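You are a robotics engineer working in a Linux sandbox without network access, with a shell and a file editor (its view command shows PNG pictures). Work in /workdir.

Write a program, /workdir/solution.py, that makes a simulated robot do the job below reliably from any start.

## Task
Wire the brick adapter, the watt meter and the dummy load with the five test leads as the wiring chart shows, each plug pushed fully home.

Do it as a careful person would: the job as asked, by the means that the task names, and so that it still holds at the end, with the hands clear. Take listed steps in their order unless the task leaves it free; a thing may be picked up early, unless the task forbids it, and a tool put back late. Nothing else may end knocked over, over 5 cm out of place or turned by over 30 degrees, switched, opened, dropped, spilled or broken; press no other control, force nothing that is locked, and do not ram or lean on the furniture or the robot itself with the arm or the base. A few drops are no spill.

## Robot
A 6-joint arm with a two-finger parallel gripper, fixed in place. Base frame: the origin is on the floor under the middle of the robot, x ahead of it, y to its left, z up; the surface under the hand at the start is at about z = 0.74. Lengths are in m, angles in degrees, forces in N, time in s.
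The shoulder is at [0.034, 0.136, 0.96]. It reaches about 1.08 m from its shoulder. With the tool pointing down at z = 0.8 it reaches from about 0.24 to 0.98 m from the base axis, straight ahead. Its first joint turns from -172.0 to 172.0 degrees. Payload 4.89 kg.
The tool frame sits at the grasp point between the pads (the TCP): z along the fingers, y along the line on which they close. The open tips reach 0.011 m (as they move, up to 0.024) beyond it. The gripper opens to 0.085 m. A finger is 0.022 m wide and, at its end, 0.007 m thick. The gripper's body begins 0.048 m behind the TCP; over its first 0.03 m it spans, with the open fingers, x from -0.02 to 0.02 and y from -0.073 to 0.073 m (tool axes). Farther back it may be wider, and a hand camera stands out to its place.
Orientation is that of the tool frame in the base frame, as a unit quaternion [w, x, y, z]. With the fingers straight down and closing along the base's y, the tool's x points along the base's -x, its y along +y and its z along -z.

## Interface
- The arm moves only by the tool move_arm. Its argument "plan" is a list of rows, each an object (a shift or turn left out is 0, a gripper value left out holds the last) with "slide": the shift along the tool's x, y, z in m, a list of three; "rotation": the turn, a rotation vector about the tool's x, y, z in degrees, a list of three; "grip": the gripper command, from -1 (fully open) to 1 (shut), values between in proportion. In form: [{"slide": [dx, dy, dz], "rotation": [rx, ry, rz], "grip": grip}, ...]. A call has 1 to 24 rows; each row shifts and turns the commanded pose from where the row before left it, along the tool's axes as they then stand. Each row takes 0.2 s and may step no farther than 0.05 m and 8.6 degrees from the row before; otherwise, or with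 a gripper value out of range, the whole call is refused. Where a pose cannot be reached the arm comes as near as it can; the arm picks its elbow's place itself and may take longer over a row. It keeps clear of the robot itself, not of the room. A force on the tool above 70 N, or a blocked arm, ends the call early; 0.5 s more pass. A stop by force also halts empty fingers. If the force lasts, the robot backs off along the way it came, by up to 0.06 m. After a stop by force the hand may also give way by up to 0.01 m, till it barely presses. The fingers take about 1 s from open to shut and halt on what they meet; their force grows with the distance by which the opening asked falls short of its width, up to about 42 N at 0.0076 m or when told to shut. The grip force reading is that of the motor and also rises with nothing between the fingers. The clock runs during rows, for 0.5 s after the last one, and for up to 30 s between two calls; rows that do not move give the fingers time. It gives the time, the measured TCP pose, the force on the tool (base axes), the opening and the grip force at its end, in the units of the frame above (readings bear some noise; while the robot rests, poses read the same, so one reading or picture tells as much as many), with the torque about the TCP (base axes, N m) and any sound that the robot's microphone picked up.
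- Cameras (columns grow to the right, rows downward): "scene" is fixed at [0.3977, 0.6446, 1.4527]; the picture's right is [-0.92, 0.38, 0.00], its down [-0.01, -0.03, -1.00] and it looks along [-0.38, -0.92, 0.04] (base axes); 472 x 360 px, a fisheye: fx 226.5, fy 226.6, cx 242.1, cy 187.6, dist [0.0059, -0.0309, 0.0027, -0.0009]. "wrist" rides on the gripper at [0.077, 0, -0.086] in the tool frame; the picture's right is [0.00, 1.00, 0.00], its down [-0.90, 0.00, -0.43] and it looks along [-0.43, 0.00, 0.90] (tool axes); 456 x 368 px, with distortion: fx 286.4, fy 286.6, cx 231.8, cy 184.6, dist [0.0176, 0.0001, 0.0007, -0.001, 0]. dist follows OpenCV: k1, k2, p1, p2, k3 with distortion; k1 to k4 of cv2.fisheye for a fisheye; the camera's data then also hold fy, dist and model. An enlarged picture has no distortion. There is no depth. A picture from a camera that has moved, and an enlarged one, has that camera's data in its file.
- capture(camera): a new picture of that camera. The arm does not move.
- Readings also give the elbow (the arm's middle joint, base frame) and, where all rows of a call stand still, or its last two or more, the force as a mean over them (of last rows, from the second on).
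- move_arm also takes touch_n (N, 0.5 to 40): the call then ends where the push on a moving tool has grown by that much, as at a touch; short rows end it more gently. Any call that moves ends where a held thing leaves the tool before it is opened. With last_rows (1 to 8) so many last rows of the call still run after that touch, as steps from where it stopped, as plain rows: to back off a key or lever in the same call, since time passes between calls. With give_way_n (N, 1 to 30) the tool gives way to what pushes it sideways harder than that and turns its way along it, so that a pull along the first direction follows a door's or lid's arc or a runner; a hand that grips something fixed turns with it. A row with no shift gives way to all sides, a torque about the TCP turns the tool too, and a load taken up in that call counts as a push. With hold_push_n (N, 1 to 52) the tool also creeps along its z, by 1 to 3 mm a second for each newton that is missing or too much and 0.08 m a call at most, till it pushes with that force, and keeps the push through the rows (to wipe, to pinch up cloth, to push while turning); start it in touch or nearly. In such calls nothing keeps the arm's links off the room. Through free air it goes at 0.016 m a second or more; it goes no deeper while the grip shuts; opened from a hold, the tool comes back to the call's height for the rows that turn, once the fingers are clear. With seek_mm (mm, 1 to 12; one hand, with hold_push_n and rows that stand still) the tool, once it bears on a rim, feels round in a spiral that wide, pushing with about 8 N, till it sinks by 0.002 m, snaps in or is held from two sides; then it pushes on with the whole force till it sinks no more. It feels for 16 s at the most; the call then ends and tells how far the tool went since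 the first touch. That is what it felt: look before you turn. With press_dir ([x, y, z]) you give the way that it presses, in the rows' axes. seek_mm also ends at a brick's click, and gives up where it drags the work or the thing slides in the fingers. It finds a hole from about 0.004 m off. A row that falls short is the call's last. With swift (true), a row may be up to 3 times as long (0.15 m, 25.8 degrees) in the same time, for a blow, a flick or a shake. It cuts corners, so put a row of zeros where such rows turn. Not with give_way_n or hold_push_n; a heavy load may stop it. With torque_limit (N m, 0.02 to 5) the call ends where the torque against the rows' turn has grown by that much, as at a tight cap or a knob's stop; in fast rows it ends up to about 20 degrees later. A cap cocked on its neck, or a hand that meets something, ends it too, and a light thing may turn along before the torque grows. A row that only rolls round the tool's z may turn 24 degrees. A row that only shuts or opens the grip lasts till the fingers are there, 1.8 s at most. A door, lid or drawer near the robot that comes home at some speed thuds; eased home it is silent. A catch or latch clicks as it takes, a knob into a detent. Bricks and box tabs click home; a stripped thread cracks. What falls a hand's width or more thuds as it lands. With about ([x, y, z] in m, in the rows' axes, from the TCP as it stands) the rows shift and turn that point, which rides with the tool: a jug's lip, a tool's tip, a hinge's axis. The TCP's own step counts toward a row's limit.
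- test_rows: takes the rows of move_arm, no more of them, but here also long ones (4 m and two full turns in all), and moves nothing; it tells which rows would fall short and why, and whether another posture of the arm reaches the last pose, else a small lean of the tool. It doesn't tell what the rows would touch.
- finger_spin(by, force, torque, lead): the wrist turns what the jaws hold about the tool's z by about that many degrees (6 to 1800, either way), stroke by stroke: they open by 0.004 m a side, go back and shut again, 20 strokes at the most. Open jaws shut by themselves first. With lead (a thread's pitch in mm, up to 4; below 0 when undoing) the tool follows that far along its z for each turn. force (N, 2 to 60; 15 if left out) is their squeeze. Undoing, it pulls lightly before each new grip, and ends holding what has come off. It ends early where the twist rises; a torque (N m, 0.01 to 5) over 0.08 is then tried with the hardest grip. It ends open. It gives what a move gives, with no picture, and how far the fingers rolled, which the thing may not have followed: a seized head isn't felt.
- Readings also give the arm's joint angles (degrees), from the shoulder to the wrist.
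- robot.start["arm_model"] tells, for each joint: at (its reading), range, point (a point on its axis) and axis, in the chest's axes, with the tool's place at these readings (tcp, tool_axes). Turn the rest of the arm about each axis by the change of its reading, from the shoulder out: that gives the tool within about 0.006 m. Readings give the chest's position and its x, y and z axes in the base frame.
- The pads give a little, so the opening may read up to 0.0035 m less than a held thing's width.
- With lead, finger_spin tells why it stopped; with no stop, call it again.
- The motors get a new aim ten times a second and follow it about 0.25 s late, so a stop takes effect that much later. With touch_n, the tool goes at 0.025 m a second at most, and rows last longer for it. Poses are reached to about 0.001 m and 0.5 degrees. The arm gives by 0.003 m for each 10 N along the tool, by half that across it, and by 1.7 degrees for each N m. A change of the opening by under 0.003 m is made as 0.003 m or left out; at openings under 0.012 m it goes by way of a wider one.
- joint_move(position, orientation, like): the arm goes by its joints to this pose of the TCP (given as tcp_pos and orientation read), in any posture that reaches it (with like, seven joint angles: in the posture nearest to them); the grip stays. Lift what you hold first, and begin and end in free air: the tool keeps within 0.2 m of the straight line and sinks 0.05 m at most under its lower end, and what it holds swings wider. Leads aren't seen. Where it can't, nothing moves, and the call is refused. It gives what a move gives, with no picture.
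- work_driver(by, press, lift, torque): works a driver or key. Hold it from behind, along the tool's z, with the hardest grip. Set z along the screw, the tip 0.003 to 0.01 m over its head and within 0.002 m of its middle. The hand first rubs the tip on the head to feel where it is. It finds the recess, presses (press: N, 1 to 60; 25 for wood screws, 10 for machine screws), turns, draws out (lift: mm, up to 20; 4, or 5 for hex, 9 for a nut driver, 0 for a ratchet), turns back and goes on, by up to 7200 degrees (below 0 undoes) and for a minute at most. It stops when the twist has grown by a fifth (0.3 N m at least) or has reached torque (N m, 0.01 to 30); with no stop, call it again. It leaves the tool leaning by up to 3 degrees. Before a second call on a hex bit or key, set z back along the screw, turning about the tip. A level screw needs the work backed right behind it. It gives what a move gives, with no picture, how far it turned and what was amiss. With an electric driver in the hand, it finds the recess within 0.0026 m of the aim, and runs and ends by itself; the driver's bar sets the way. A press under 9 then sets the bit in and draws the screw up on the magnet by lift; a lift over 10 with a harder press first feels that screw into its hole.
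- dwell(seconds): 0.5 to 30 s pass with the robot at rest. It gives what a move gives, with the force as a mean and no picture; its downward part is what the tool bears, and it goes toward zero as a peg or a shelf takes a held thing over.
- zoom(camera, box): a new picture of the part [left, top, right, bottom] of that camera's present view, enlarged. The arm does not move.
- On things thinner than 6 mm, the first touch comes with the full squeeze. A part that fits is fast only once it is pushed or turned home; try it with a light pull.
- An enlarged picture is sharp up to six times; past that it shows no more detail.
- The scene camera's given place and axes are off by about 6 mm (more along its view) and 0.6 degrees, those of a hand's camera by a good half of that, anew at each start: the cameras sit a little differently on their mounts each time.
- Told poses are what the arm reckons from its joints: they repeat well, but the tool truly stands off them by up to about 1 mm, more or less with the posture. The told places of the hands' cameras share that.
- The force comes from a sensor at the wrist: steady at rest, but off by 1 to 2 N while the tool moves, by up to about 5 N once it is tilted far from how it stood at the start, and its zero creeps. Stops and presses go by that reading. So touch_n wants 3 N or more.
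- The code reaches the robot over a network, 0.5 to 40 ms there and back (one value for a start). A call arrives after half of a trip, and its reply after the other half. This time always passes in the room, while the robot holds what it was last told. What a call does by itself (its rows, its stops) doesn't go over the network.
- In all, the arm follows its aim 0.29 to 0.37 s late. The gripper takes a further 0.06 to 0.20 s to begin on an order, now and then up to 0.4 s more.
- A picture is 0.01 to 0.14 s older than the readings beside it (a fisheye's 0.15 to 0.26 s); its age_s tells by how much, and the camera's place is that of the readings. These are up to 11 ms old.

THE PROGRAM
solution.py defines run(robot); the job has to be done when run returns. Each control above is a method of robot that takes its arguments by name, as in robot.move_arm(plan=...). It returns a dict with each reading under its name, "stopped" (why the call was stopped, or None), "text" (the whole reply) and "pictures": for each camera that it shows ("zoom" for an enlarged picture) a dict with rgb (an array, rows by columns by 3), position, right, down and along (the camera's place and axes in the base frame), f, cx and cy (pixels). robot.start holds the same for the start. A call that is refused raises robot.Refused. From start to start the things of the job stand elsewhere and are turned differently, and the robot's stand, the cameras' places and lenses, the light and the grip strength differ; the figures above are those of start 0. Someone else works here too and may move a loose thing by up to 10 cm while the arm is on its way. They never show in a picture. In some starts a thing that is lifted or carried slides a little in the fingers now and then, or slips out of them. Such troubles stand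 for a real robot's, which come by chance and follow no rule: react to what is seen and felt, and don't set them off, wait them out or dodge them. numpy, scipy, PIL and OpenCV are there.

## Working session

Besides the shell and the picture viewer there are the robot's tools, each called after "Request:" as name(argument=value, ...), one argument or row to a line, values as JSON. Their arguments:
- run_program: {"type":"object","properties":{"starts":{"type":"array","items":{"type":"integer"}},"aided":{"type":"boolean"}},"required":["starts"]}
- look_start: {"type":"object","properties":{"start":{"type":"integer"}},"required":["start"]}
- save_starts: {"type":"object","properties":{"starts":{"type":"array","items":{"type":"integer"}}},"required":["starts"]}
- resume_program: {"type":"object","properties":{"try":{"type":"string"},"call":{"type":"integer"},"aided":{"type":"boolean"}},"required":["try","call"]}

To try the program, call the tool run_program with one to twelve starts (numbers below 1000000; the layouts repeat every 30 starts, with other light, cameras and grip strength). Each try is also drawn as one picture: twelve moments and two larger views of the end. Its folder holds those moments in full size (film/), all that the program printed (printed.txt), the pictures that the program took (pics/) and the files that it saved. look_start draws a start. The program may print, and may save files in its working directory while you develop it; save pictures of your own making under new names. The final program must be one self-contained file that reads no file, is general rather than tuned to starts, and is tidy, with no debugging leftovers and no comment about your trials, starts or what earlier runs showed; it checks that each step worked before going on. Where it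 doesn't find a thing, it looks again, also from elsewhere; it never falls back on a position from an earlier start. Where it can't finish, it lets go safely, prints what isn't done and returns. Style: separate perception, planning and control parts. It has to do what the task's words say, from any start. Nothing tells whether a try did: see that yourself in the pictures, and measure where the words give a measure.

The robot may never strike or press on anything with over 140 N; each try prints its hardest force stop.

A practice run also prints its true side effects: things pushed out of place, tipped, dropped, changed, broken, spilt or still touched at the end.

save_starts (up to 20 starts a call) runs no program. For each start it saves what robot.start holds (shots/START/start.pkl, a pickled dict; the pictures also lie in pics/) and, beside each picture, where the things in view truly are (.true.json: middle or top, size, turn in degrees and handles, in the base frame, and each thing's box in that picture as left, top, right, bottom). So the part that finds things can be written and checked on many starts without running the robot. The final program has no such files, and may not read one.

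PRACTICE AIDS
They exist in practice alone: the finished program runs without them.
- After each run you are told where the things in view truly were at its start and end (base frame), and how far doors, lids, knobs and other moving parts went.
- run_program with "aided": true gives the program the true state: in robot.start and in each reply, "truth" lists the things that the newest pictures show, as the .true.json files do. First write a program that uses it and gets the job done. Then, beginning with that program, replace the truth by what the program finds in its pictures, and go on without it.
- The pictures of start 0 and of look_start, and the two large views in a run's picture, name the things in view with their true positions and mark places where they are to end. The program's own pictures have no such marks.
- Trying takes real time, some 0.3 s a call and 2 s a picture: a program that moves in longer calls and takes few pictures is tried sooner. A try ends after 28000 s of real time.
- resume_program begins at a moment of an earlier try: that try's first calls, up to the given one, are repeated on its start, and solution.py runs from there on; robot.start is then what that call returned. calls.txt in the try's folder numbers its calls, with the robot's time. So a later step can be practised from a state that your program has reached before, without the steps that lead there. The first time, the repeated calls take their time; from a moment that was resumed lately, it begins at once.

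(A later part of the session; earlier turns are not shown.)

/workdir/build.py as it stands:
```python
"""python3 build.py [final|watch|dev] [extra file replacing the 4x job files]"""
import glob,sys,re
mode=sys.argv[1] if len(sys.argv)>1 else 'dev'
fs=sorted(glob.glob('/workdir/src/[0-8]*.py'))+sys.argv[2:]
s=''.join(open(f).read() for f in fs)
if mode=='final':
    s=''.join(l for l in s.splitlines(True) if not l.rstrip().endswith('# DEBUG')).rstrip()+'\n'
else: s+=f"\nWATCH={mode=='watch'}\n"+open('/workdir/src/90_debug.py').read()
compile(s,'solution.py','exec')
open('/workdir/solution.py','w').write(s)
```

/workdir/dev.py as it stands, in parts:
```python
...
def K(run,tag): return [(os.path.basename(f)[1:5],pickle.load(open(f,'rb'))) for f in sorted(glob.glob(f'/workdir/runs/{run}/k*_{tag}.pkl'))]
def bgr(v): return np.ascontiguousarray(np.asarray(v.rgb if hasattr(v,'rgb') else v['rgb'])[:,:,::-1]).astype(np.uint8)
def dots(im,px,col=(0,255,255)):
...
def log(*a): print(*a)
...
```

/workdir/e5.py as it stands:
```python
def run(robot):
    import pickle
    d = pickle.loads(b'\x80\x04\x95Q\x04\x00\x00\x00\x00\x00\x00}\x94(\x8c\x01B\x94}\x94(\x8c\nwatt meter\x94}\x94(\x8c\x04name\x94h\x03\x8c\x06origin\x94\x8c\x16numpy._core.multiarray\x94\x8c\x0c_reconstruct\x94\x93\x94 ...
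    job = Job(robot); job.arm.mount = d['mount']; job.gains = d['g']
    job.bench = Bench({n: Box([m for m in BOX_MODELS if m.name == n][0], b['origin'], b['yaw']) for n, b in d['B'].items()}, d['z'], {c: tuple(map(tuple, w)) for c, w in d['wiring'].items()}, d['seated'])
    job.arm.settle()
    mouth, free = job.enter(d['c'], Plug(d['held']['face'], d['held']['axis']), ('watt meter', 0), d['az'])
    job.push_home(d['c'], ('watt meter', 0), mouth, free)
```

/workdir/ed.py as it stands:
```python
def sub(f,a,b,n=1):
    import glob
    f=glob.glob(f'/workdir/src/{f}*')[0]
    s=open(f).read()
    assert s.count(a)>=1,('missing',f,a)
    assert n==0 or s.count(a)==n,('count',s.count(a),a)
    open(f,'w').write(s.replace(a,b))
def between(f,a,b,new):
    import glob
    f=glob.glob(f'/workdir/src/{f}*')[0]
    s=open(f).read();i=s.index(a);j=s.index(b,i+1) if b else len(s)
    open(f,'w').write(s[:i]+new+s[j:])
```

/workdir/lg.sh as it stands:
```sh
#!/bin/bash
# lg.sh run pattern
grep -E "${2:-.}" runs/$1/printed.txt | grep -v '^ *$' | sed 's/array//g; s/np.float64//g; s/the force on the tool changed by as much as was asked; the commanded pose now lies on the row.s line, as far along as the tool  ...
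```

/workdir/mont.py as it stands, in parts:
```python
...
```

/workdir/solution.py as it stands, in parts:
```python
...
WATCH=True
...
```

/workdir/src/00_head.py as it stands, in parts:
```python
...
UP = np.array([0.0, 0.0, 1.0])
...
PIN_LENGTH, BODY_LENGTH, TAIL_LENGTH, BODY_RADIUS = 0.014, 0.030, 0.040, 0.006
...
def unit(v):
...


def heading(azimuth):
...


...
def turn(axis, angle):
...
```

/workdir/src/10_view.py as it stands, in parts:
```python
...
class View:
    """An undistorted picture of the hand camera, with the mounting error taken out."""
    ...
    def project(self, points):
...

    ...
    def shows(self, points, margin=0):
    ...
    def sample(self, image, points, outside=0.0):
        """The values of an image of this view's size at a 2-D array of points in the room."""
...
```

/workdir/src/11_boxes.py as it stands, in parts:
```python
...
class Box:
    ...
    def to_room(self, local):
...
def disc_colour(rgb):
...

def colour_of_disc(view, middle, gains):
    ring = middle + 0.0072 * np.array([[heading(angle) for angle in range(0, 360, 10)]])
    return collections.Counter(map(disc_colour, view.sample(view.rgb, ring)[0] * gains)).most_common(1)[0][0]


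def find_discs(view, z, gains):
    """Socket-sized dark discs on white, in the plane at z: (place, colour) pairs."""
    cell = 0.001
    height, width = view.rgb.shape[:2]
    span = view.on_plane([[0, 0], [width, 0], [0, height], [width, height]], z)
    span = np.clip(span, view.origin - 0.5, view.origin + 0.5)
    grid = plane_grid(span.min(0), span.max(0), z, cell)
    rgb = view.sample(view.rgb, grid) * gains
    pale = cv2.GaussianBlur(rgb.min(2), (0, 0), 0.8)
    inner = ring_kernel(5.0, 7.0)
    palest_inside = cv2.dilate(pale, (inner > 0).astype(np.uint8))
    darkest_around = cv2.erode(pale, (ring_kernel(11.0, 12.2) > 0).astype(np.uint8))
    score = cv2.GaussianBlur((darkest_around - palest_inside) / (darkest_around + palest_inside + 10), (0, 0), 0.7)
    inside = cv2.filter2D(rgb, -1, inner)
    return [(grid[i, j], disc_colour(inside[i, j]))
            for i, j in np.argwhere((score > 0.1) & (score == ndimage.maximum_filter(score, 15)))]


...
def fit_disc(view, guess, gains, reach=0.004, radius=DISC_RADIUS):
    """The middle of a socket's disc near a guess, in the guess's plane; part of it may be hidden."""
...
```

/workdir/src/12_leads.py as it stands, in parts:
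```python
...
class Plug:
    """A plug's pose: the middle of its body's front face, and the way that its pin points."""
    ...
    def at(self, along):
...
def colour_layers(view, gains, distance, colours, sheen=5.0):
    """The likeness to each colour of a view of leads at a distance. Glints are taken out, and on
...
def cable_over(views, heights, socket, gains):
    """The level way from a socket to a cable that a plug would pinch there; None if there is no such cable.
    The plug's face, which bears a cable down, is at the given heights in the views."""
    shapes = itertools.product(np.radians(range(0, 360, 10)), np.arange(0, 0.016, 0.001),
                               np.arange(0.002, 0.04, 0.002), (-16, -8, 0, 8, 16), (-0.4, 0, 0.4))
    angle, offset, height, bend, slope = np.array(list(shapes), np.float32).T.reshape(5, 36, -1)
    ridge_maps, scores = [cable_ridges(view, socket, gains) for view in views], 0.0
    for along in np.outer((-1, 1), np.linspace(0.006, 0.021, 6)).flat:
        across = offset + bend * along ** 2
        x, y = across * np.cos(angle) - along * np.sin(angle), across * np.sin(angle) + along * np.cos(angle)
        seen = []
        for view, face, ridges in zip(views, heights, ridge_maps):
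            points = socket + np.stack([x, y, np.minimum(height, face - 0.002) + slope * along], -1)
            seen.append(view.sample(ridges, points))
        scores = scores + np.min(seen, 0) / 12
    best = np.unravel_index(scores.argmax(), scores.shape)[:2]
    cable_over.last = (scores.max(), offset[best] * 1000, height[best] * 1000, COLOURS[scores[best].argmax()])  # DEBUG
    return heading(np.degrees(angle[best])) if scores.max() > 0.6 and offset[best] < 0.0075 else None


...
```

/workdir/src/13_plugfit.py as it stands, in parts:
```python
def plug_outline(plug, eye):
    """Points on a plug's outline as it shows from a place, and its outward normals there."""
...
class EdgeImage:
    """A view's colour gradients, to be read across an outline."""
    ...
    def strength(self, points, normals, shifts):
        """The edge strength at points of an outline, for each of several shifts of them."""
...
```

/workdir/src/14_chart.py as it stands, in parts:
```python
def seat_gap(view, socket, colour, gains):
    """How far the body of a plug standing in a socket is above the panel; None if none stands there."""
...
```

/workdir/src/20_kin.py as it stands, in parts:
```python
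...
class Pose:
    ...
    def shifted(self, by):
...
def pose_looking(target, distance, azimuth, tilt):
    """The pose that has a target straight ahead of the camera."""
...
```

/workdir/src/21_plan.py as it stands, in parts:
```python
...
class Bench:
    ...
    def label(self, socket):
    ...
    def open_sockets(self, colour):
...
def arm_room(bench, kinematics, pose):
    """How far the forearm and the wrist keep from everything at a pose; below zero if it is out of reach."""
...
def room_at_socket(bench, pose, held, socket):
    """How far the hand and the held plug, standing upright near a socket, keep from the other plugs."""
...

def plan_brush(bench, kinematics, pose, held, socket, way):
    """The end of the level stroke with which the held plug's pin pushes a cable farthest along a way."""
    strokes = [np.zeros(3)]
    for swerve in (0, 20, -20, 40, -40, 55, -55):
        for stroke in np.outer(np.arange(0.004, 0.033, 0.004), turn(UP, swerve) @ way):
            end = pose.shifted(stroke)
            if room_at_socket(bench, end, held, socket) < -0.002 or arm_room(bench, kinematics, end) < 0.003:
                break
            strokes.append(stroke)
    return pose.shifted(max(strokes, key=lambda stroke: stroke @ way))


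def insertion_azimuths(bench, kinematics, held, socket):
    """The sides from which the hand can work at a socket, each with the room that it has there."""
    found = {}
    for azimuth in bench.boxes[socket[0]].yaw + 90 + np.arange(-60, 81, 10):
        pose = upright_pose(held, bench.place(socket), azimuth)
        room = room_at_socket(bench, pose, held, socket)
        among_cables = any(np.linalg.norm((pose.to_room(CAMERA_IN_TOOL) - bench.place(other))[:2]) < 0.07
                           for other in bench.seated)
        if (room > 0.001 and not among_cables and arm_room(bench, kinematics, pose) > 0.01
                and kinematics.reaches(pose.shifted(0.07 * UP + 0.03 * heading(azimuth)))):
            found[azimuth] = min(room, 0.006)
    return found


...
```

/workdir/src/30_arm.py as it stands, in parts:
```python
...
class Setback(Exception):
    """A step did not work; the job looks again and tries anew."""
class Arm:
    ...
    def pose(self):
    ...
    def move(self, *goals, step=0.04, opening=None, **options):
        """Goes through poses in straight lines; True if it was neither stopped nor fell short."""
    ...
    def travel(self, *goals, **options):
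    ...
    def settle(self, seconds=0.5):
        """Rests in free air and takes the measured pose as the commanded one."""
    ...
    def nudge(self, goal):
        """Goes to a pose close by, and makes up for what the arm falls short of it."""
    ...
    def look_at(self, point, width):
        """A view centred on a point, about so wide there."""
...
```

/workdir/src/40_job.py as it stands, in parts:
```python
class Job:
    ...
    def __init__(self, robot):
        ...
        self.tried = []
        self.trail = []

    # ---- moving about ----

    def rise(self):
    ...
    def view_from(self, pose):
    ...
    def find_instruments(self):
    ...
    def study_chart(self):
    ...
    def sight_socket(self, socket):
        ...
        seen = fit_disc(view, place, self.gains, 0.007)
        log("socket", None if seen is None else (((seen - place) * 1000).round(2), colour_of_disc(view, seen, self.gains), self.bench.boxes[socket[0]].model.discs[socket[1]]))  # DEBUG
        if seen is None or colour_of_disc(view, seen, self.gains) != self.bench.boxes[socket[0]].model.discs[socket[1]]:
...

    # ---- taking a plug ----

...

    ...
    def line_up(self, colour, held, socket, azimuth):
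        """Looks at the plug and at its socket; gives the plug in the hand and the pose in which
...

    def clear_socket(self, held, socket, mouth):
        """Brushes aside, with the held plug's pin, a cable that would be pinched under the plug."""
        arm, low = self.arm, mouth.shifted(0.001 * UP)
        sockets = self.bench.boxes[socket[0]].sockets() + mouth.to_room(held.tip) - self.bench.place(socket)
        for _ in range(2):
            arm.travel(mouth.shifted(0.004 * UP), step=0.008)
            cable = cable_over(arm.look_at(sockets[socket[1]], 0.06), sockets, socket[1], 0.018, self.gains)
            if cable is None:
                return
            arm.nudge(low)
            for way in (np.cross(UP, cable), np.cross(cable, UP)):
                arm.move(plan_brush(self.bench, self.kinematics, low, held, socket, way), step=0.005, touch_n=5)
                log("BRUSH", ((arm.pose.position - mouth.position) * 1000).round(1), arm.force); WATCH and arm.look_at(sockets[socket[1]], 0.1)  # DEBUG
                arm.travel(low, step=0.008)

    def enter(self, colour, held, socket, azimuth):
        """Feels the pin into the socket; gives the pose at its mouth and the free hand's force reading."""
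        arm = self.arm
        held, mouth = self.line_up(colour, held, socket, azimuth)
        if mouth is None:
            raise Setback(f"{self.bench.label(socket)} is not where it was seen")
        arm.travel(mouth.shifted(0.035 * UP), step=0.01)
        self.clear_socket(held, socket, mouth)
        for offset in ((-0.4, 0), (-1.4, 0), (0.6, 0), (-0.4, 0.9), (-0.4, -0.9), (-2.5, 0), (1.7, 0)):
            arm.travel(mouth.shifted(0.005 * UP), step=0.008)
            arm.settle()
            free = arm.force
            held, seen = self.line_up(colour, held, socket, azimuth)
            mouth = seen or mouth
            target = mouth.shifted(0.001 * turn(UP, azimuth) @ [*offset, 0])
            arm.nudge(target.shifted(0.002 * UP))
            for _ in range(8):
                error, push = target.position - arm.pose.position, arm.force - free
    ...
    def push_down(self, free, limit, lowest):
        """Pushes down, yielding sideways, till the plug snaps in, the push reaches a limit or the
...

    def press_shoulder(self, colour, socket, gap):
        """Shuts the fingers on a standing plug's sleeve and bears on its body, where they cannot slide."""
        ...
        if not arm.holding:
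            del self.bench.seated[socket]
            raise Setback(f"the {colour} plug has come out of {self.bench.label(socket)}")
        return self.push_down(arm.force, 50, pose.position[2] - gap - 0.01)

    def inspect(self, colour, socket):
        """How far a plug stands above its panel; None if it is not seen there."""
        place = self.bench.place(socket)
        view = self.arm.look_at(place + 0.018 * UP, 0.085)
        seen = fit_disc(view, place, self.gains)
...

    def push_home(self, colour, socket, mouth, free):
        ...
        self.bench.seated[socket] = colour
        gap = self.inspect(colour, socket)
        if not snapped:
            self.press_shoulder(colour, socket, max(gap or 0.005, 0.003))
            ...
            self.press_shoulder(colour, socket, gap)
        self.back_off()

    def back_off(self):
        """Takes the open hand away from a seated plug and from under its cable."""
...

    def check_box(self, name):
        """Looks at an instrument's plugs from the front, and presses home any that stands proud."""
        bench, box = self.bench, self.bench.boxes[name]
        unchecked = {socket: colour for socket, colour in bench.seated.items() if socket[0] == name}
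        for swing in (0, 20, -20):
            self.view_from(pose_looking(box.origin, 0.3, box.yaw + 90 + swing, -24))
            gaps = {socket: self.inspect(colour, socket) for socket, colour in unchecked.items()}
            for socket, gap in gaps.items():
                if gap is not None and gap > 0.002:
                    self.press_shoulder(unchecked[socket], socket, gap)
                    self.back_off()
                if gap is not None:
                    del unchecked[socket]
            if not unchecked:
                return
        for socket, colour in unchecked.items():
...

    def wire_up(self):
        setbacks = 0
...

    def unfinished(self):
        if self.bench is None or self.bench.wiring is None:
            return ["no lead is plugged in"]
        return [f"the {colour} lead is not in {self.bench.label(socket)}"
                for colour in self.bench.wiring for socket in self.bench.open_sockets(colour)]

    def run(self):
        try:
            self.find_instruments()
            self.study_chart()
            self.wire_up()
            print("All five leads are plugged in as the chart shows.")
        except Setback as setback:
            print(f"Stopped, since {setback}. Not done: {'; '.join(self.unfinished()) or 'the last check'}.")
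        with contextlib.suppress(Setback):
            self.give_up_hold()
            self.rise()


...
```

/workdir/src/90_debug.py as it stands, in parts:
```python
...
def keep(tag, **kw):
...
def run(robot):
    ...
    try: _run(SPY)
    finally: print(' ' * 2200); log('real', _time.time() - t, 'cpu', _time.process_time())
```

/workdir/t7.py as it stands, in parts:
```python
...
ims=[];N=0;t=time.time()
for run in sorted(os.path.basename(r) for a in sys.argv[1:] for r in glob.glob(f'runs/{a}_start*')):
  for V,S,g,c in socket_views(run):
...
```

View /workdir/v/a.png

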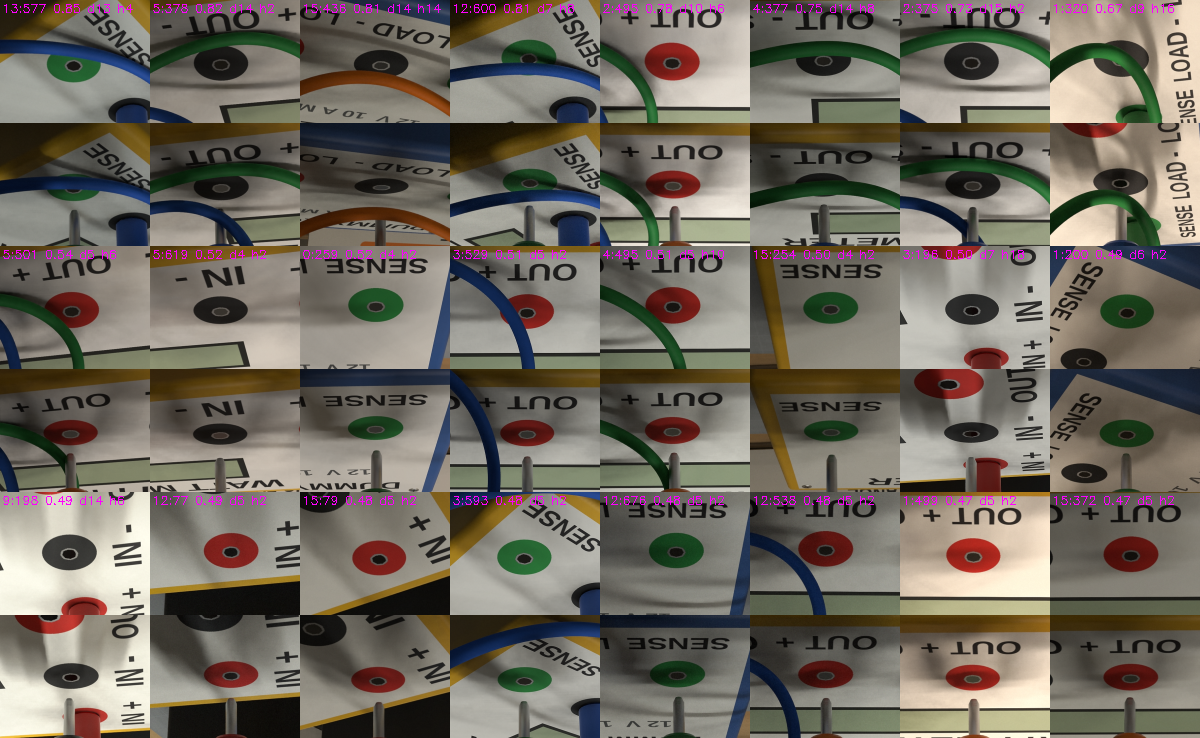

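```bash
cd /workdir && python3 - <<'E'
from ed import *
sub('12_','np.linspace(0.006, 0.021, 6)','np.linspace(0.008, 0.022, 6)')
sub('12_','scores.max() > 0.6 and offset[best] < 0.0075','scores.max() > 0.52 and offset[best] < 0.0095')
between('21_','def plan_brush','def insertion_azimuths','''def plan_brush(bench, kinematics, pose, held, socket, way):
    """The end of the level stroke with which the held plug's pin gets farthest along a way."""
    strokes = [np.zeros(3)]
    for swerve in (0, 20, -20, 40, -40, 55, -55):
        for stroke in np.outer(np.linspace(0.05, 1, 15), turn(UP, swerve) @ way):
            end = pose.shifted(stroke)
            if room_at_socket(bench, end, held, socket) < -0.002 or arm_room(bench, kinematics, end) < 0.003:
                break
            strokes.append(stroke)
    return pose.shifted(max(strokes, key=lambda stroke: stroke @ way))


''')
between('40_','    def clear_socket','            arm.settle()\n            free','''    def clear_socket(self, held, socket, mouth):
        """Brushes aside, with the held plug's pin, any cable that would be pinched under the plug."""
        arm, place, low = self.arm, mouth.to_room(held.tip), mouth.shifted(0.0012 * UP)
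        heights = np.array([0.046, 0.008])
        for reach in (0.05, 0.08, 0.08):
            views = []
            for height in heights:
                arm.travel(mouth.shifted(height * UP), step=0.01)
                views.append(arm.look_at(place + 0.008 * UP, 0.06))
            way = cable_over(views, heights + PIN_LENGTH, place, self.gains)
            log("cable", cable_over.last); keep("cable", V=views, S=place, g=self.gains, mount=arm.mount)  # DEBUG
            if way is None:
                return
            arm.nudge(low)
            for stroke in (reach * way, -0.015 * way):
                arm.move(plan_brush(self.bench, self.kinematics, low, held, socket, stroke), step=0.005, touch_n=4)
                log("BRUSH", ((arm.pose.position - mouth.position) * 1000).round(1), arm.force); WATCH and arm.look_at(place, 0.15)  # DEBUG
                arm.travel(low, step=0.008)

    def enter(self, colour, held, socket, azimuth):
        """Feels the pin into the socket; gives the pose at its mouth and the free hand's force reading."""
        arm = self.arm
        held, mouth = self.line_up(colour, held, socket, azimuth)
        if mouth is None:
            arm.travel(arm.aim.shifted(-0.025 * UP), step=0.008)
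            held, mouth = self.line_up(colour, held, socket, azimuth)
        if mouth is None:
            raise Setback(f"{self.bench.label(socket)} is not where it was seen")
        self.clear_socket(held, socket, mouth)
        for offset in ((-0.4, 0), (-1.4, 0), (0.6, 0), (-0.4, 0.9), (-0.4, -0.9), (-2.5, 0), (1.7, 0)):
            arm.travel(mouth.shifted(0.006 * UP), step=0.008)
''')
between('40_','        log("socket", None','    # ---- taking a plug','''        colour = self.bench.boxes[socket[0]].model.discs[socket[1]]
        log("socket", None if seen is None else (((seen - place) * 1000).round(2), disc_is(colour, view, seen, self.gains)))  # DEBUG
        return seen if seen is not None and disc_is(colour, view, seen, self.gains) else None

''')
between('11_','def colour_of_disc','def find_discs','''def disc_is(colour, view, middle, gains):
    """Whether a disc, which a cable may hide in part, is of a colour."""
    ring = middle + 0.0072 * np.array([[heading(angle) for angle in range(0, 360, 10)]])
    return sum(disc_colour(rgb) == colour for rgb in view.sample(view.rgb, ring)[0] * gains) > 10


''')
E
cat > t8.py <<'E'
from dev import *
ims=[];G=[]
for run in sorted(os.path.basename(r) for a in sys.argv[1:] for r in glob.glob(f'runs/{a}_start*')):
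  for n,d in K(run,'seated'):
    v=View(d['v'],d['mount']);f=fit_disc(v,d['S'],d['g']);S=d['S'] if f is None else f
    g=seat_gap(v,S,d['c'],d['g']);G.append(np.nan if g is None else g*1000)
    if g is None or g>.0009 or (run=='014_start12' and n in('0617','0711')):
        im=dots(bgr(v),v.project(plug_outline(Plug(S+(g or 0)*UP,-UP),v.origin)[0]))
        ims.append(cv2.putText(cv2.resize(im,None,fx=.45,fy=.45,interpolation=cv2.INTER_AREA),f"{run[1:3]}/{run[9:]}:{n} {d['c']} {G[-1]:.1f}",(2,12),0,.4,(255,0,255)))
print(len(G),len(ims),np.nanpercentile(G,[1,5,25,50,75,95,99]))
ims=ims[:24]
while len(ims)%6: ims.append(0*ims[0])
cv2.imwrite('v/a.png',np.vstack([np.hstack(ims[i:i+6]) for i in range(0,len(ims),6)]))
E
python3 t8.py 012 014 015; python3 build.py watch e5.py
```

```text
307 6 [-1.   -0.9  -0.3   0.    0.1   0.4   1.93]
```

View /workdir/v/a.png

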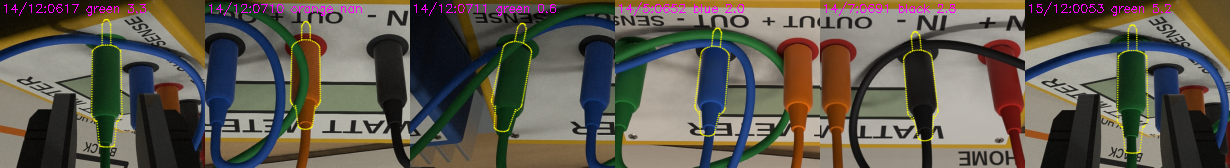

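Request:
resume_program(
  try="014_start12",
  call=589,
  aided=true,
)

```text
start 12: the program ran to its end; ended at 723 s after 62 calls; force stops 0; side effects: none; picture: runs/016_start12/film.png
truly, at the start (base frame, m): red test lead middle [0.692, 0.254, 0.743]; red banana plug middle [0.879, 0.27, 0.746], turned 95.0 degrees; red banana plug middle [0.506, 0.237, 0.746], turned 95.0 degrees; black test lead middle [0.819, 0.174, 0.743]; black banana plug middle [1.006, 0.166, 0.746], turned 87.0 degrees; black banana plug middle [0.632, 0.183, 0.746], turned 87.0 degrees; orange test lead middle [0.696, 0.341, 0.743]; orange banana plug middle [0.884, 0.339, 0.746], turned 89.0 degrees; orange banana plug middle [0.509, 0.343, 0.746], turned 90.0 degrees; blue test lead middle [0.813, 0.219, 0.743]; blue banana plug middle [1.0, 0.214, 0.746], turned 88.0 degrees; blue banana plug middle [0.626, 0.225, 0.746], turned 88.0 degrees; green test lead middle [0.783, 0.313, 0.743]; green banana plug middle [0.968, 0.292, 0.746], turned 83.0 degrees; green banana plug middle [0.597, 0.333, 0.746], turned 85.0 degrees; dummy load middle [0.601, 0.084, 0.765], turned -179.0 degrees
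truly, at the end (base frame, m): red test lead middle [0.933, 0.041, 0.84]; red banana plug middle [0.853, 0.084, 0.801], turned 87.0 degrees; black test lead middle [0.912, 0.057, 0.852]; black banana plug middle [0.818, 0.091, 0.801], turned 104.0 degrees; orange test lead middle [0.682, 0.085, 0.878]; orange banana plug middle [0.784, 0.096, 0.801], turned 60.0 degrees; orange banana plug middle [0.565, 0.117, 0.803], turned 103.0 degrees; blue test lead middle [0.699, 0.108, 0.822]; blue banana plug middle [0.6, 0.117, 0.803], turned 26.0 degrees; blue banana plug middle [0.749, 0.102, 0.801], turned 94.0 degrees; green test lead middle [0.775, 0.16, 0.785]; green banana plug middle [0.738, 0.304, 0.746], turned 34.0 degrees; green banana plug middle [0.715, 0.108, 0.801], turned 71.0 degrees; watt meter middle [0.78, 0.074, 0.764], turned 170.0 degrees; dummy load middle [0.601, 0.084, 0.765], turned -179.0 degrees; brick adapter middle [0.975, 0.08, 0.765], turned 177.0 degrees
10s]   push 14.2 [-3.2 -0.2 31.7]
[53 711s]   push 14.0 [-4.9 -0.4 37.7]
[54 712s]   push 12.6 [-2.2  0.6 38.5]
[55 714s]   push 9.6 [-2.5  0.1 39.5]
[56 715s]   push 7.2 [-2.6  0.6 41.1]
[57 716s]   push 6.8 [-3.1 -0.1 46.1]
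[58 717s]   push 6.6 [-3.3  1.5 52.4]
                                                                                                                                                                                                                                                                                                                                                                                                                                                                                                                                                                                                                                                                                                                                                                                                                                                                                                                                                                                                                                                                                                                                                                                                                                                                                                                                                                                                                                                                                                                                                                                                                                                                                                                                                                                                                                                                                                                                                                                                                                                                                                                                                                                                                                                                                        
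[62 723s] real 160.3984 cpu 6.4024
```

```bash
cd /workdir && ./lg.sh 016_start12 'cable|BRUSH|GAP|SHOU|stop' 130; python3 - <<'E'
from ed import *
between('13_','def seat_gap','# ---- ' if False else None,'''def seat_gap(view, socket, colour, gains):
    """How far the body of a plug standing in a socket is above the panel; None if none stands there."""
    distance = np.linalg.norm(socket - view.origin)
    plug = Plug(socket, -UP)
    layer = colour_layers(view, gains, distance, [colour])[colour]
    if view.sample(layer, plug.at(np.linspace(-0.028, -0.016, 13))[None]).mean() < 0.4:
        return None
    points, normals = plug_outline(plug, view.origin)
    height = points[:, 2] - socket[2]
    gaps, across = np.arange(-0.0015, PIN_LENGTH, 0.0001), unit(np.cross(UP, socket - view.origin))
    image, worths = EdgeImage(view, distance, 0.0002), []
    for aside in np.linspace(-0.0016, 0.0016, 17):
        leaning = points + np.outer(height / TAIL_LENGTH, aside * across)
        edges = np.tanh(image.strength(leaning, normals, gaps[:, None, None] * UP) / 8)
        rims = [(np.abs(height - level) < 0.0025) & (np.abs(normals[:, 2]) > 0.3) for level in (0.0024, 0.029, 0.04)]
        worths.append(sum(weight * edges[:, rim].sum(1) / max(rim.sum(), 1) for weight, rim in zip((0.6, 1.0, 0.5), rims)))
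    return float(gaps[np.max(worths, 0).argmax()])


''')
E
python3 t8.py 012 014 015 016
```

```text
[10 663s] cable (np.float32(0.7761952), np.float32(8.0), np.float32(8.0), 'blue')
[12 668s] BRUSH [-7.7 49. 1.1] [-0.8 0.7 1.7]
[15 671s] BRUSH [ 3.2 -14.3 1.4] [-0.9 1.8 1.4]
[21 676s] cable (np.float32(0.8445461), np.float32(11.0), np.float32(4.0), 'blue')
[43 697s] GAP green ('watt meter', 0) 0.0043 False ('err', ([-0.0004, 0.0016, 0.0004]), 74.0, 0)
[47 705s] SHOULDER 0.0043 0.0055
308 7 [-1.    -0.9   -0.3    0.     0.15   0.4    2.752]Traceback (most recent call last):
  File "<stdin>", line 2, in <module>
  File "/workdir/ed.py", line 11, in between
    s=open(f).read();i=s.index(a);j=s.index(b,i+1) if b else len(s)
                       ~~~~~~~^^^
ValueError: substring not found
```

View /workdir/v/a.png

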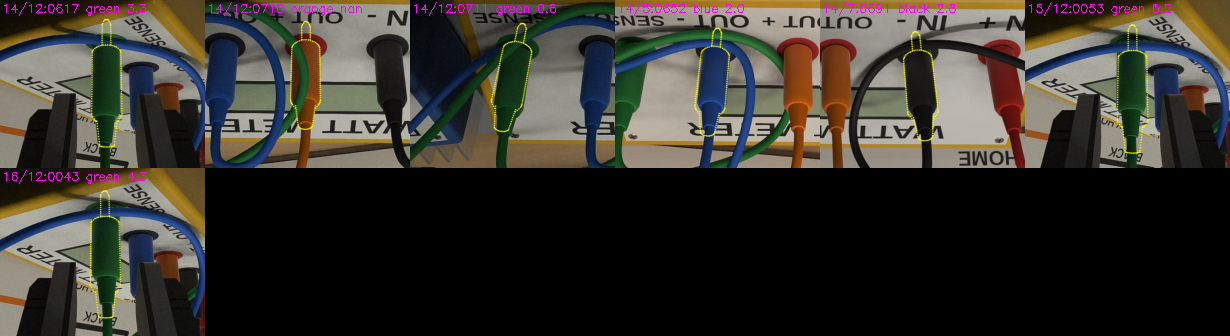

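```bash
cd /workdir; grep -n "def seat_gap" src/*; python3 - <<'E'
from ed import *
between('14_','def seat_gap','# ---- the wiring','''def seat_gap(view, socket, colour, gains):
    """How far the body of a plug standing in a socket is above the panel; None if none stands there."""
    distance = np.linalg.norm(socket - view.origin)
    plug = Plug(socket, -UP)
    layer = colour_layers(view, gains, distance, [colour])[colour]
    if view.sample(layer, plug.at(np.linspace(-0.028, -0.016, 13))[None]).mean() < 0.4:
        return None
    points, normals = plug_outline(plug, view.origin)
    height = points[:, 2] - socket[2]
    weights = np.zeros(len(points))
    for level, weight in ((0.0024, 0.6), (BODY_LENGTH - 0.001, 1.0), (TAIL_LENGTH, 0.5)):
        rim = (np.abs(height - level) < 0.0025) & (np.abs(normals[:, 2]) > 0.3)
        weights[rim] = weight / max(rim.sum(), 1)
    gaps, across = np.arange(-0.0015, PIN_LENGTH, 0.0001), unit(np.cross(UP, socket - view.origin))
    image, worths = EdgeImage(view, distance, 0.0002), []
    for lean in np.linspace(-0.04, 0.04, 17):
        strength = image.strength(points + np.outer(lean * height, across), normals, gaps[:, None, None] * UP)
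        worths.append(np.tanh(strength / 8) @ weights)
    return float(gaps[np.max(worths, 0).argmax()])


''')
E
python3 t8.py 012 014 015 016
```

```text
src/14_chart.py:1:def seat_gap(view, socket, colour, gains):
308 5 [-0.9   -0.67  -0.2    0.     0.2    0.4    2.474]
```

View /workdir/v/a.png

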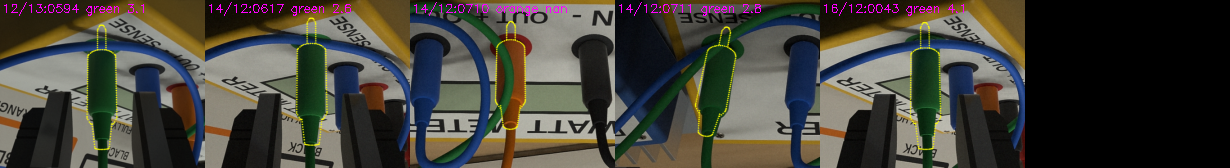

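```bash
cd /workdir && python3 - <<'E'
from ed import *
sub('14_','''    for lean in np.linspace(-0.04, 0.04, 17):
        strength = image.strength(points + np.outer(lean * height, across), normals, gaps[:, None, None] * UP)
        worths.append(np.tanh(strength / 8) @ weights)
''','''    for aside, lean in itertools.product(np.linspace(-0.002, 0.002, 17), (-0.025, 0, 0.025)):
        outline = points + np.outer(aside + lean * height, across)
        worths.append(np.tanh(image.strength(outline, normals, gaps[:, None, None] * UP) / 8) @ weights)
''')
sub('14_','weights = np.zeros(len(points))','weights = np.full(len(points), 1 / len(points)) * (height > 0)')
between('40_','    def check_box','    def wire_up','''    def check_box(self, name):
        """Looks at an instrument's plugs from the front, and presses on any that is not seen to be home."""
        bench, box = self.bench, self.bench.boxes[name]
        gaps = dict.fromkeys(socket for socket in bench.seated if socket[0] == name)
        for swing in (0, 20, -20):
            if gaps:
                self.view_from(pose_looking(box.origin, 0.3, box.yaw + 90 + swing, -24))
                gaps = {socket: gap for socket in gaps if not is_home(gap := self.inspect(socket))}
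        for socket, gap in gaps.items():
            self.press_shoulder(socket, gap or 0.003)
            if not is_home(self.inspect(socket)):
                self.proud.add(socket)
            self.back_off()

''')
sub('40_','''    def press_shoulder(self, colour, socket, gap):''','''    def press_shoulder(self, socket, gap):''')
sub('40_','''            del self.bench.seated[socket]
            raise Setback(f"the {colour} plug has come out of {self.bench.label(socket)}")
        return self.push_down(''','''            raise Setback(f"the {self.bench.seated.pop(socket)} plug has come out of {self.bench.label(socket)}")
        self.push_down(''')
sub('40_','''    def inspect(self, colour, socket):
        """How far a plug stands above its panel; None if it is not seen there."""
        place = self.bench.place(socket)
''','''    def inspect(self, socket):
        """How far the plug in a socket stands above the panel; None if it is not seen there."""
        place, colour = self.bench.place(socket), self.bench.seated[socket]
''')
between('40_','        gap = self.inspect(colour, socket)\n        if not snapped','        self.back_off()','''        gap = self.inspect(socket)
        if not (snapped and is_home(gap)):
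            self.press_shoulder(socket, max(gap or 0.005, 0.003))
''')
sub('40_','''        self.trail = []

    # ---- moving''','''        self.trail = []
        self.proud = set()

    # ---- moving''')
sub('14_','# ---- the wiring','''def is_home(gap):
    return gap is not None and gap < 0.0012


# ---- the wiring''')
between('40_','    def unfinished','        with contextlib','''    def unfinished(self):
        bench = self.bench
        if bench is None or bench.wiring is None:
            return ["no lead is plugged in"]
        return ([f"the {colour} lead is not in {bench.label(socket)}"
                 for colour in bench.wiring for socket in bench.open_sockets(colour)]
                + [f"the plug in {bench.label(socket)} is not fully home" for socket in self.proud])

    def run(self):
        try:
            self.find_instruments()
            self.study_chart()
            self.wire_up()
        except Setback as setback:
            print(f"Stopped, since {setback}.")
        left = self.unfinished()
        print(f"Not done: {'; '.join(left)}." if left else "All five leads are plugged in as the chart shows.")
''')
sub('90_',"finally: print(' ' * 2200); log(","finally: print(' ' * 2500); log(")
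E
python3 t8.py 012 014 015 016; python3 build.py dev
```

```text
308 3 [-0.894 -0.67  -0.2    0.     0.2    0.4    0.5  ]
```

Request:
run_program(
  starts=[14,16,17,18,19,22,23,25,26,27,28,29],
  aided=true,
)

```text
start 14: the program ran to its end; ended at 863 s after 802 calls; force stops 0; side effects: none; picture: runs/017_start14/film.png
truly, at the start (base frame, m): red test lead middle [0.696, 0.236, 0.743]; red banana plug middle [0.881, 0.21, 0.746], turned 82.0 degrees; red banana plug middle [0.511, 0.262, 0.746], turned 82.0 degrees; black test lead middle [0.72, 0.143, 0.743]; black banana plug middle [0.906, 0.13, 0.746], turned 86.0 degrees; black banana plug middle [0.533, 0.156, 0.746], turned 86.0 degrees; orange test lead middle [0.748, 0.29, 0.743]; orange banana plug middle [0.935, 0.282, 0.746], turned 88.0 degrees; orange banana plug middle [0.561, 0.297, 0.746], turned 88.0 degrees; blue test lead middle [0.84, 0.148, 0.743]; blue banana plug middle [1.026, 0.13, 0.746], turned 84.0 degrees; blue banana plug middle [0.654, 0.167, 0.746], turned 84.0 degrees; green test lead middle [0.884, 0.255, 0.743]; green banana plug middle [1.071, 0.247, 0.746], turned 87.0 degrees; green banana plug middle [0.697, 0.264, 0.746], turned 87.0 degrees; dummy load middle [0.579, 0.022, 0.765], turned 168.0 degrees
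truly, at the end (base frame, m): red test lead middle [0.954, 0.049, 0.838]; red banana plug middle [0.992, 0.06, 0.803], turned 120.0 degrees; red banana plug middle [0.85, 0.07, 0.801], turned 85.0 degrees; black test lead middle [0.852, 0.062, 0.828]; black banana plug middle [0.957, 0.061, 0.803], turned -105.0 degrees; black banana plug middle [0.815, 0.07, 0.801], turned 19.0 degrees; orange test lead middle [0.673, 0.029, 0.853]; orange banana plug middle [0.78, 0.07, 0.801], turned 67.0 degrees; orange banana plug middle [0.552, 0.061, 0.803], turned 90.0 degrees; blue test lead middle [0.69, 0.059, 0.823]; blue banana plug middle [0.745, 0.07, 0.801], turned 68.0 degrees; blue banana plug middle [0.586, 0.054, 0.803], turned 91.0 degrees; green test lead middle [0.682, 0.004, 0.841]; green banana plug middle [0.71, 0.07, 0.801], turned 68.0 degrees; green banana plug middle [0.62, 0.046, 0.803], turned 84.0 degrees; watt meter middle [0.78, 0.048, 0.764], turned 180.0 degrees
                                                                                                                                                                                                                                                                                                                                                                                                                                                                                                                                                                                                                                                                                                                                                                                                                                                                                                                                                                                                                                                                                                                                                                                                                                                                                                                                                                                                                                                      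                                                                                                                                                                                                                                                                                                                                                                                                                                                                                                                                                                                                                                                                                                                                                                                                                                                                                                                                                                                                                                                                                                       
[802 863s] real 1098.7636 cpu 99.7202

start 16: the program ran to its end; ended at 823 s after 754 calls; force stops 0; side effects: none; picture: runs/017_start16/film.png
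truly, at the start (base frame, m): red test lead middle [0.715, 0.264, 0.743]; red banana plug middle [0.902, 0.263, 0.746], turned 90.0 degrees; red banana plug middle [0.528, 0.265, 0.746], turned 89.0 degrees; black test lead middle [0.836, 0.175, 0.743]; black banana plug middle [1.022, 0.156, 0.746], turned 84.0 degrees; black banana plug middle [0.65, 0.195, 0.746], turned 84.0 degrees; orange test lead middle [0.632, 0.318, 0.743]; orange banana plug middle [0.816, 0.355, 0.746], turned 101.0 degrees; orange banana plug middle [0.449, 0.279, 0.746], turned 102.0 degrees; blue test lead middle [0.695, 0.227, 0.743]; blue banana plug middle [0.882, 0.231, 0.746], turned 91.0 degrees; blue banana plug middle [0.508, 0.223, 0.746], turned 91.0 degrees; green test lead middle [0.785, 0.322, 0.743]; green banana plug middle [0.969, 0.352, 0.746], turned 96.0 degrees; green banana plug middle [0.607, 0.269, 0.749], turned 112.0 degrees; dummy load middle [0.535, 0.088, 0.765], turned -176.0 degrees
truly, at the end (base frame, m): red test lead middle [0.871, 0.068, 0.869]; red banana plug middle [0.919, 0.093, 0.803], turned 124.0 degrees; red banana plug middle [0.802, 0.134, 0.801], turned 82.0 degrees; black test lead middle [0.796, 0.111, 0.83]; black banana plug middle [0.767, 0.131, 0.801], turned 149.0 degrees; black banana plug middle [0.883, 0.092, 0.803], turned 158.0 degrees; orange test lead middle [0.624, 0.106, 0.876]; orange banana plug middle [0.732, 0.129, 0.801], turned 107.0 degrees; blue test lead middle [0.629, 0.094, 0.886]; blue banana plug middle [0.697, 0.126, 0.801], turned 66.0 degrees; green test lead middle [0.649, 0.136, 0.821]; green banana plug middle [0.662, 0.124, 0.801], turned 77.0 degrees; brick adapter middle [0.901, 0.07, 0.765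], turned -179.0 degrees; watt meter middle [0.734, 0.107, 0.764], turned -176.0 degrees; wiring chart middle [0.832, -0.11, 0.873], turned 179.0 degrees; dummy load middle [0.535, 0.088, 0.765], turned -176.0 degrees
                                                                                                                                                                                                                                                                                                                                                                                                                                                                                                                                                                                                                                                                                                                                                                                                                                                                                                                                                                                                                                                                                                                                                                                                                                                                                                                                                                                                                                                                                                                                                                                                                                                                                                                                                                                                                                                                                                                                                                                                                                                                                                                                                                                                                                                                      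                                                                                                                                                                                                                                                                                       
[754 823s] real 1032.3602 cpu 95.6134

start 17: the program ran to its end; ended at 749 s after 708 calls; force stops 0; side effects: none; picture: runs/017_start17/film.png
truly, at the start (base frame, m): red test lead middle [0.718, 0.21, 0.743]; red banana plug middle [0.531, 0.21, 0.746], turned 90.0 degrees; black test lead middle [0.751, 0.128, 0.743]; black banana plug middle [0.564, 0.12, 0.746], turned 92.0 degrees; orange test lead middle [0.731, 0.288, 0.743]; blue test lead middle [0.829, 0.159, 0.743]; blue banana plug middle [1.015, 0.14, 0.746], turned 84.0 degrees; blue banana plug middle [0.643, 0.179, 0.746], turned 84.0 degrees; green test lead middle [0.638, 0.236, 0.743]; green banana plug middle [0.825, 0.231, 0.746], turned 88.0 degrees; green banana plug middle [0.451, 0.241, 0.746], turned 88.0 degrees; dummy load middle [0.534, 0.026, 0.765], turned -179.0 degrees; wiring chart middle [0.738, -0.2, 0.873], turned -180.0 degrees
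truly, at the end (base frame, m): red test lead middle [0.878, 0.041, 0.886]; red banana plug middle [0.932, 0.065, 0.803], turned 73.0 degrees; red banana plug middle [0.804, 0.086, 0.801], turned 103.0 degrees; black test lead middle [0.801, 0.073, 0.828]; black banana plug middle [0.897, 0.069, 0.803], turned -64.0 degrees; black banana plug middle [0.769, 0.082, 0.801], turned 9.0 degrees; orange test lead middle [0.628, 0.045, 0.855]; orange banana plug middle [0.734, 0.079, 0.801], turned 73.0 degrees; orange banana plug middle [0.499, 0.059, 0.803], turned 94.0 degrees; blue test lead middle [0.643, 0.066, 0.825]; blue banana plug middle [0.7, 0.075, 0.801], turned 73.0 degrees; blue banana plug middle [0.534, 0.059, 0.803], turned 104.0 degrees; green test lead middle [0.57, 0.059, 0.827]; green banana plug middle [0.665, 0.071, 0.801], turned -110.0 degrees; green banana plug middle [0.569, 0.059, 0.803], turned -38.0 degrees; brick adapter middle [0.912, 0.045, 0.765], turned 174.0 degrees
                                                                                                                                                                                                                                                                                                                                                                                                                                                                                                                                                                                                                                                                                                                                                                                                                                                                                                                                                                                                                                                                                                                                                                                                                                                                                                                                                                                                                                        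                                                                                                                                                                                                                                                                                                                                                                                                                                                                                                                                                                                                                                                                                                                                                                                                                                                                                                                                                                                                                                                                                                                      
[708 749s] real 979.9473 cpu 87.6809

start 18: the program ran to its end; ended at 762 s after 716 calls; force stops 0; side effects: none; picture: runs/017_start18/film.png
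truly, at the start (base frame, m): red test lead middle [0.661, 0.211, 0.743]; red banana plug middle [0.848, 0.214, 0.746], turned 92.0 degrees; red banana plug middle [0.474, 0.207, 0.746], turned 91.0 degrees; black test lead middle [0.712, 0.127, 0.743]; black banana plug middle [0.898, 0.14, 0.746], turned 94.0 degrees; black banana plug middle [0.525, 0.113, 0.746], turned 94.0 degrees; orange test lead middle [0.734, 0.314, 0.743]; orange banana plug middle [0.921, 0.316, 0.746], turned 91.0 degrees; orange banana plug middle [0.547, 0.311, 0.746], turned 91.0 degrees; blue test lead middle [0.772, 0.172, 0.743]; blue banana plug middle [0.958, 0.183, 0.746], turned 93.0 degrees; blue banana plug middle [0.585, 0.161, 0.746], turned 93.0 degrees; green test lead middle [0.758, 0.227, 0.743]; green banana plug middle [0.945, 0.219, 0.746], turned 88.0 degrees; green banana plug middle [0.571, 0.235, 0.746], turned 88.0 degrees; dummy load middle [0.495, 0.011, 0.765], turned -178.0 degrees
truly, at the end (base frame, m): red test lead middle [0.851, 0.085, 0.822]; red banana plug middle [0.752, 0.093, 0.801], turned 72.0 degrees; red banana plug middle [0.883, 0.07, 0.803], turned 103.0 degrees; black test lead middle [0.816, 0.077, 0.829]; black banana plug middle [0.848, 0.07, 0.803], turned 70.0 degrees; black banana plug middle [0.718, 0.086, 0.801], turned 116.0 degrees; orange test lead middle [0.585, 0.036, 0.87]; orange banana plug middle [0.684, 0.078, 0.801], turned 123.0 degrees; blue test lead middle [0.599, 0.057, 0.824]; blue banana plug middle [0.65, 0.071, 0.801], turned 69.0 degrees; green test lead middle [0.574, -0.002, 0.864]; green banana plug middle [0.616, 0.063, 0.801], turned -14.0 degrees; brick adapter middle [0.865, 0.048, 0.765], turned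 180.0 degrees; watt meter middle [0.689, 0.057, 0.764], turned -168.0 degrees; menu key middle [1.07, 0.2, 0.747], turned 180.0 degrees; shoulder key middle [1.1, 0.127, 0.747], turned 180.0 degrees
                                                                                                                                                                                                                                                                                                                                                                                                                                                                                                                                                                                                                                                                                                                                                                                                                                                                                                                                                                                                                                                                                                                                                                                                                                                                                                                                                                                                                                                                                                                                                                                                                                                                                                                                                                                                                                                                                                                                                                                                                                                                                                                                                                                                                                                                                        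                                                                                                                                                                                                                                                                      
[716 762s] real 995.5201 cpu 92.1209

start 19: the program ran to its end; ended at 864 s after 780 calls; force stops 0; side effects: none; picture: runs/017_start19/film.png
truly, at the start (base frame, m): red test lead middle [0.818, 0.209, 0.743]; red banana plug middle [1.005, 0.211, 0.746], turned 91.0 degrees; red banana plug middle [0.631, 0.207, 0.746], turned 91.0 degrees; black test lead middle [0.687, 0.143, 0.743]; black banana plug middle [0.874, 0.142, 0.746], turned 90.0 degrees; black banana plug middle [0.5, 0.143, 0.746], turned 90.0 degrees; orange test lead middle [0.706, 0.281, 0.743]; orange banana plug middle [0.892, 0.267, 0.746], turned 86.0 degrees; orange banana plug middle [0.519, 0.296, 0.746], turned 86.0 degrees; blue test lead middle [0.721, 0.191, 0.743]; blue banana plug middle [0.908, 0.193, 0.746], turned 91.0 degrees; blue banana plug middle [0.534, 0.189, 0.746], turned 91.0 degrees; green test lead middle [0.839, 0.133, 0.743]; green banana plug middle [1.025, 0.146, 0.746], turned 94.0 degrees; green banana plug middle [0.652, 0.119, 0.746], turned 94.0 degrees; dummy load middle [0.605, 0.026, 0.765], turned 177.0 degrees
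truly, at the end (base frame, m): red test lead middle [0.93, -0.007, 0.842]; red banana plug middle [0.991, 0.053, 0.803], turned 44.0 degrees; red banana plug middle [0.866, 0.042, 0.801], turned 61.0 degrees; black test lead middle [0.859, 0.057, 0.844]; black banana plug middle [0.956, 0.054, 0.803], turned 166.0 degrees; black banana plug middle [0.831, 0.047, 0.801], turned 15.0 degrees; orange test lead middle [0.69, 0.02, 0.86]; orange banana plug middle [0.796, 0.051, 0.801], turned 104.0 degrees; orange banana plug middle [0.572, 0.06, 0.803], turned 70.0 degrees; blue test lead middle [0.652, 0.053, 0.823]; blue banana plug middle [0.761, 0.055, 0.801], turned -111.0 degrees; blue banana plug middle [0.607, 0.058, 0.803], turned -32.0 degrees; green test lead middle [0.682, 0.046, 0.819]; green banana plug middle [0.642, 0.057, 0.803], turned -70.0 degrees; green banana plug middle [0.727, 0.06, 0.801], turned 5.0 degrees; watt meter middle [0.793, 0.029, 0.764], turned 173.0 degrees
                                                                                                                                                                                                                                                                                                                                                                                                                                                                                                                                                                                                                                                                                                                                                                                                                                                                                                                                                                                                                                                                                                                                                                                                                                                                                                                                                                                                                                             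                                                                                                                                                                                                                                                                                                                                                                                                                                                                                                                                                                                                                                                                                                                                                                                                                                                                                                                                                                                                                                                                                                                
[780 864s] real 1035.7508 cpu 99.5433

start 22: the program ran to its end; ended at 775 s after 726 calls; force stops 0; side effects: none; picture: runs/017_start22/film.png
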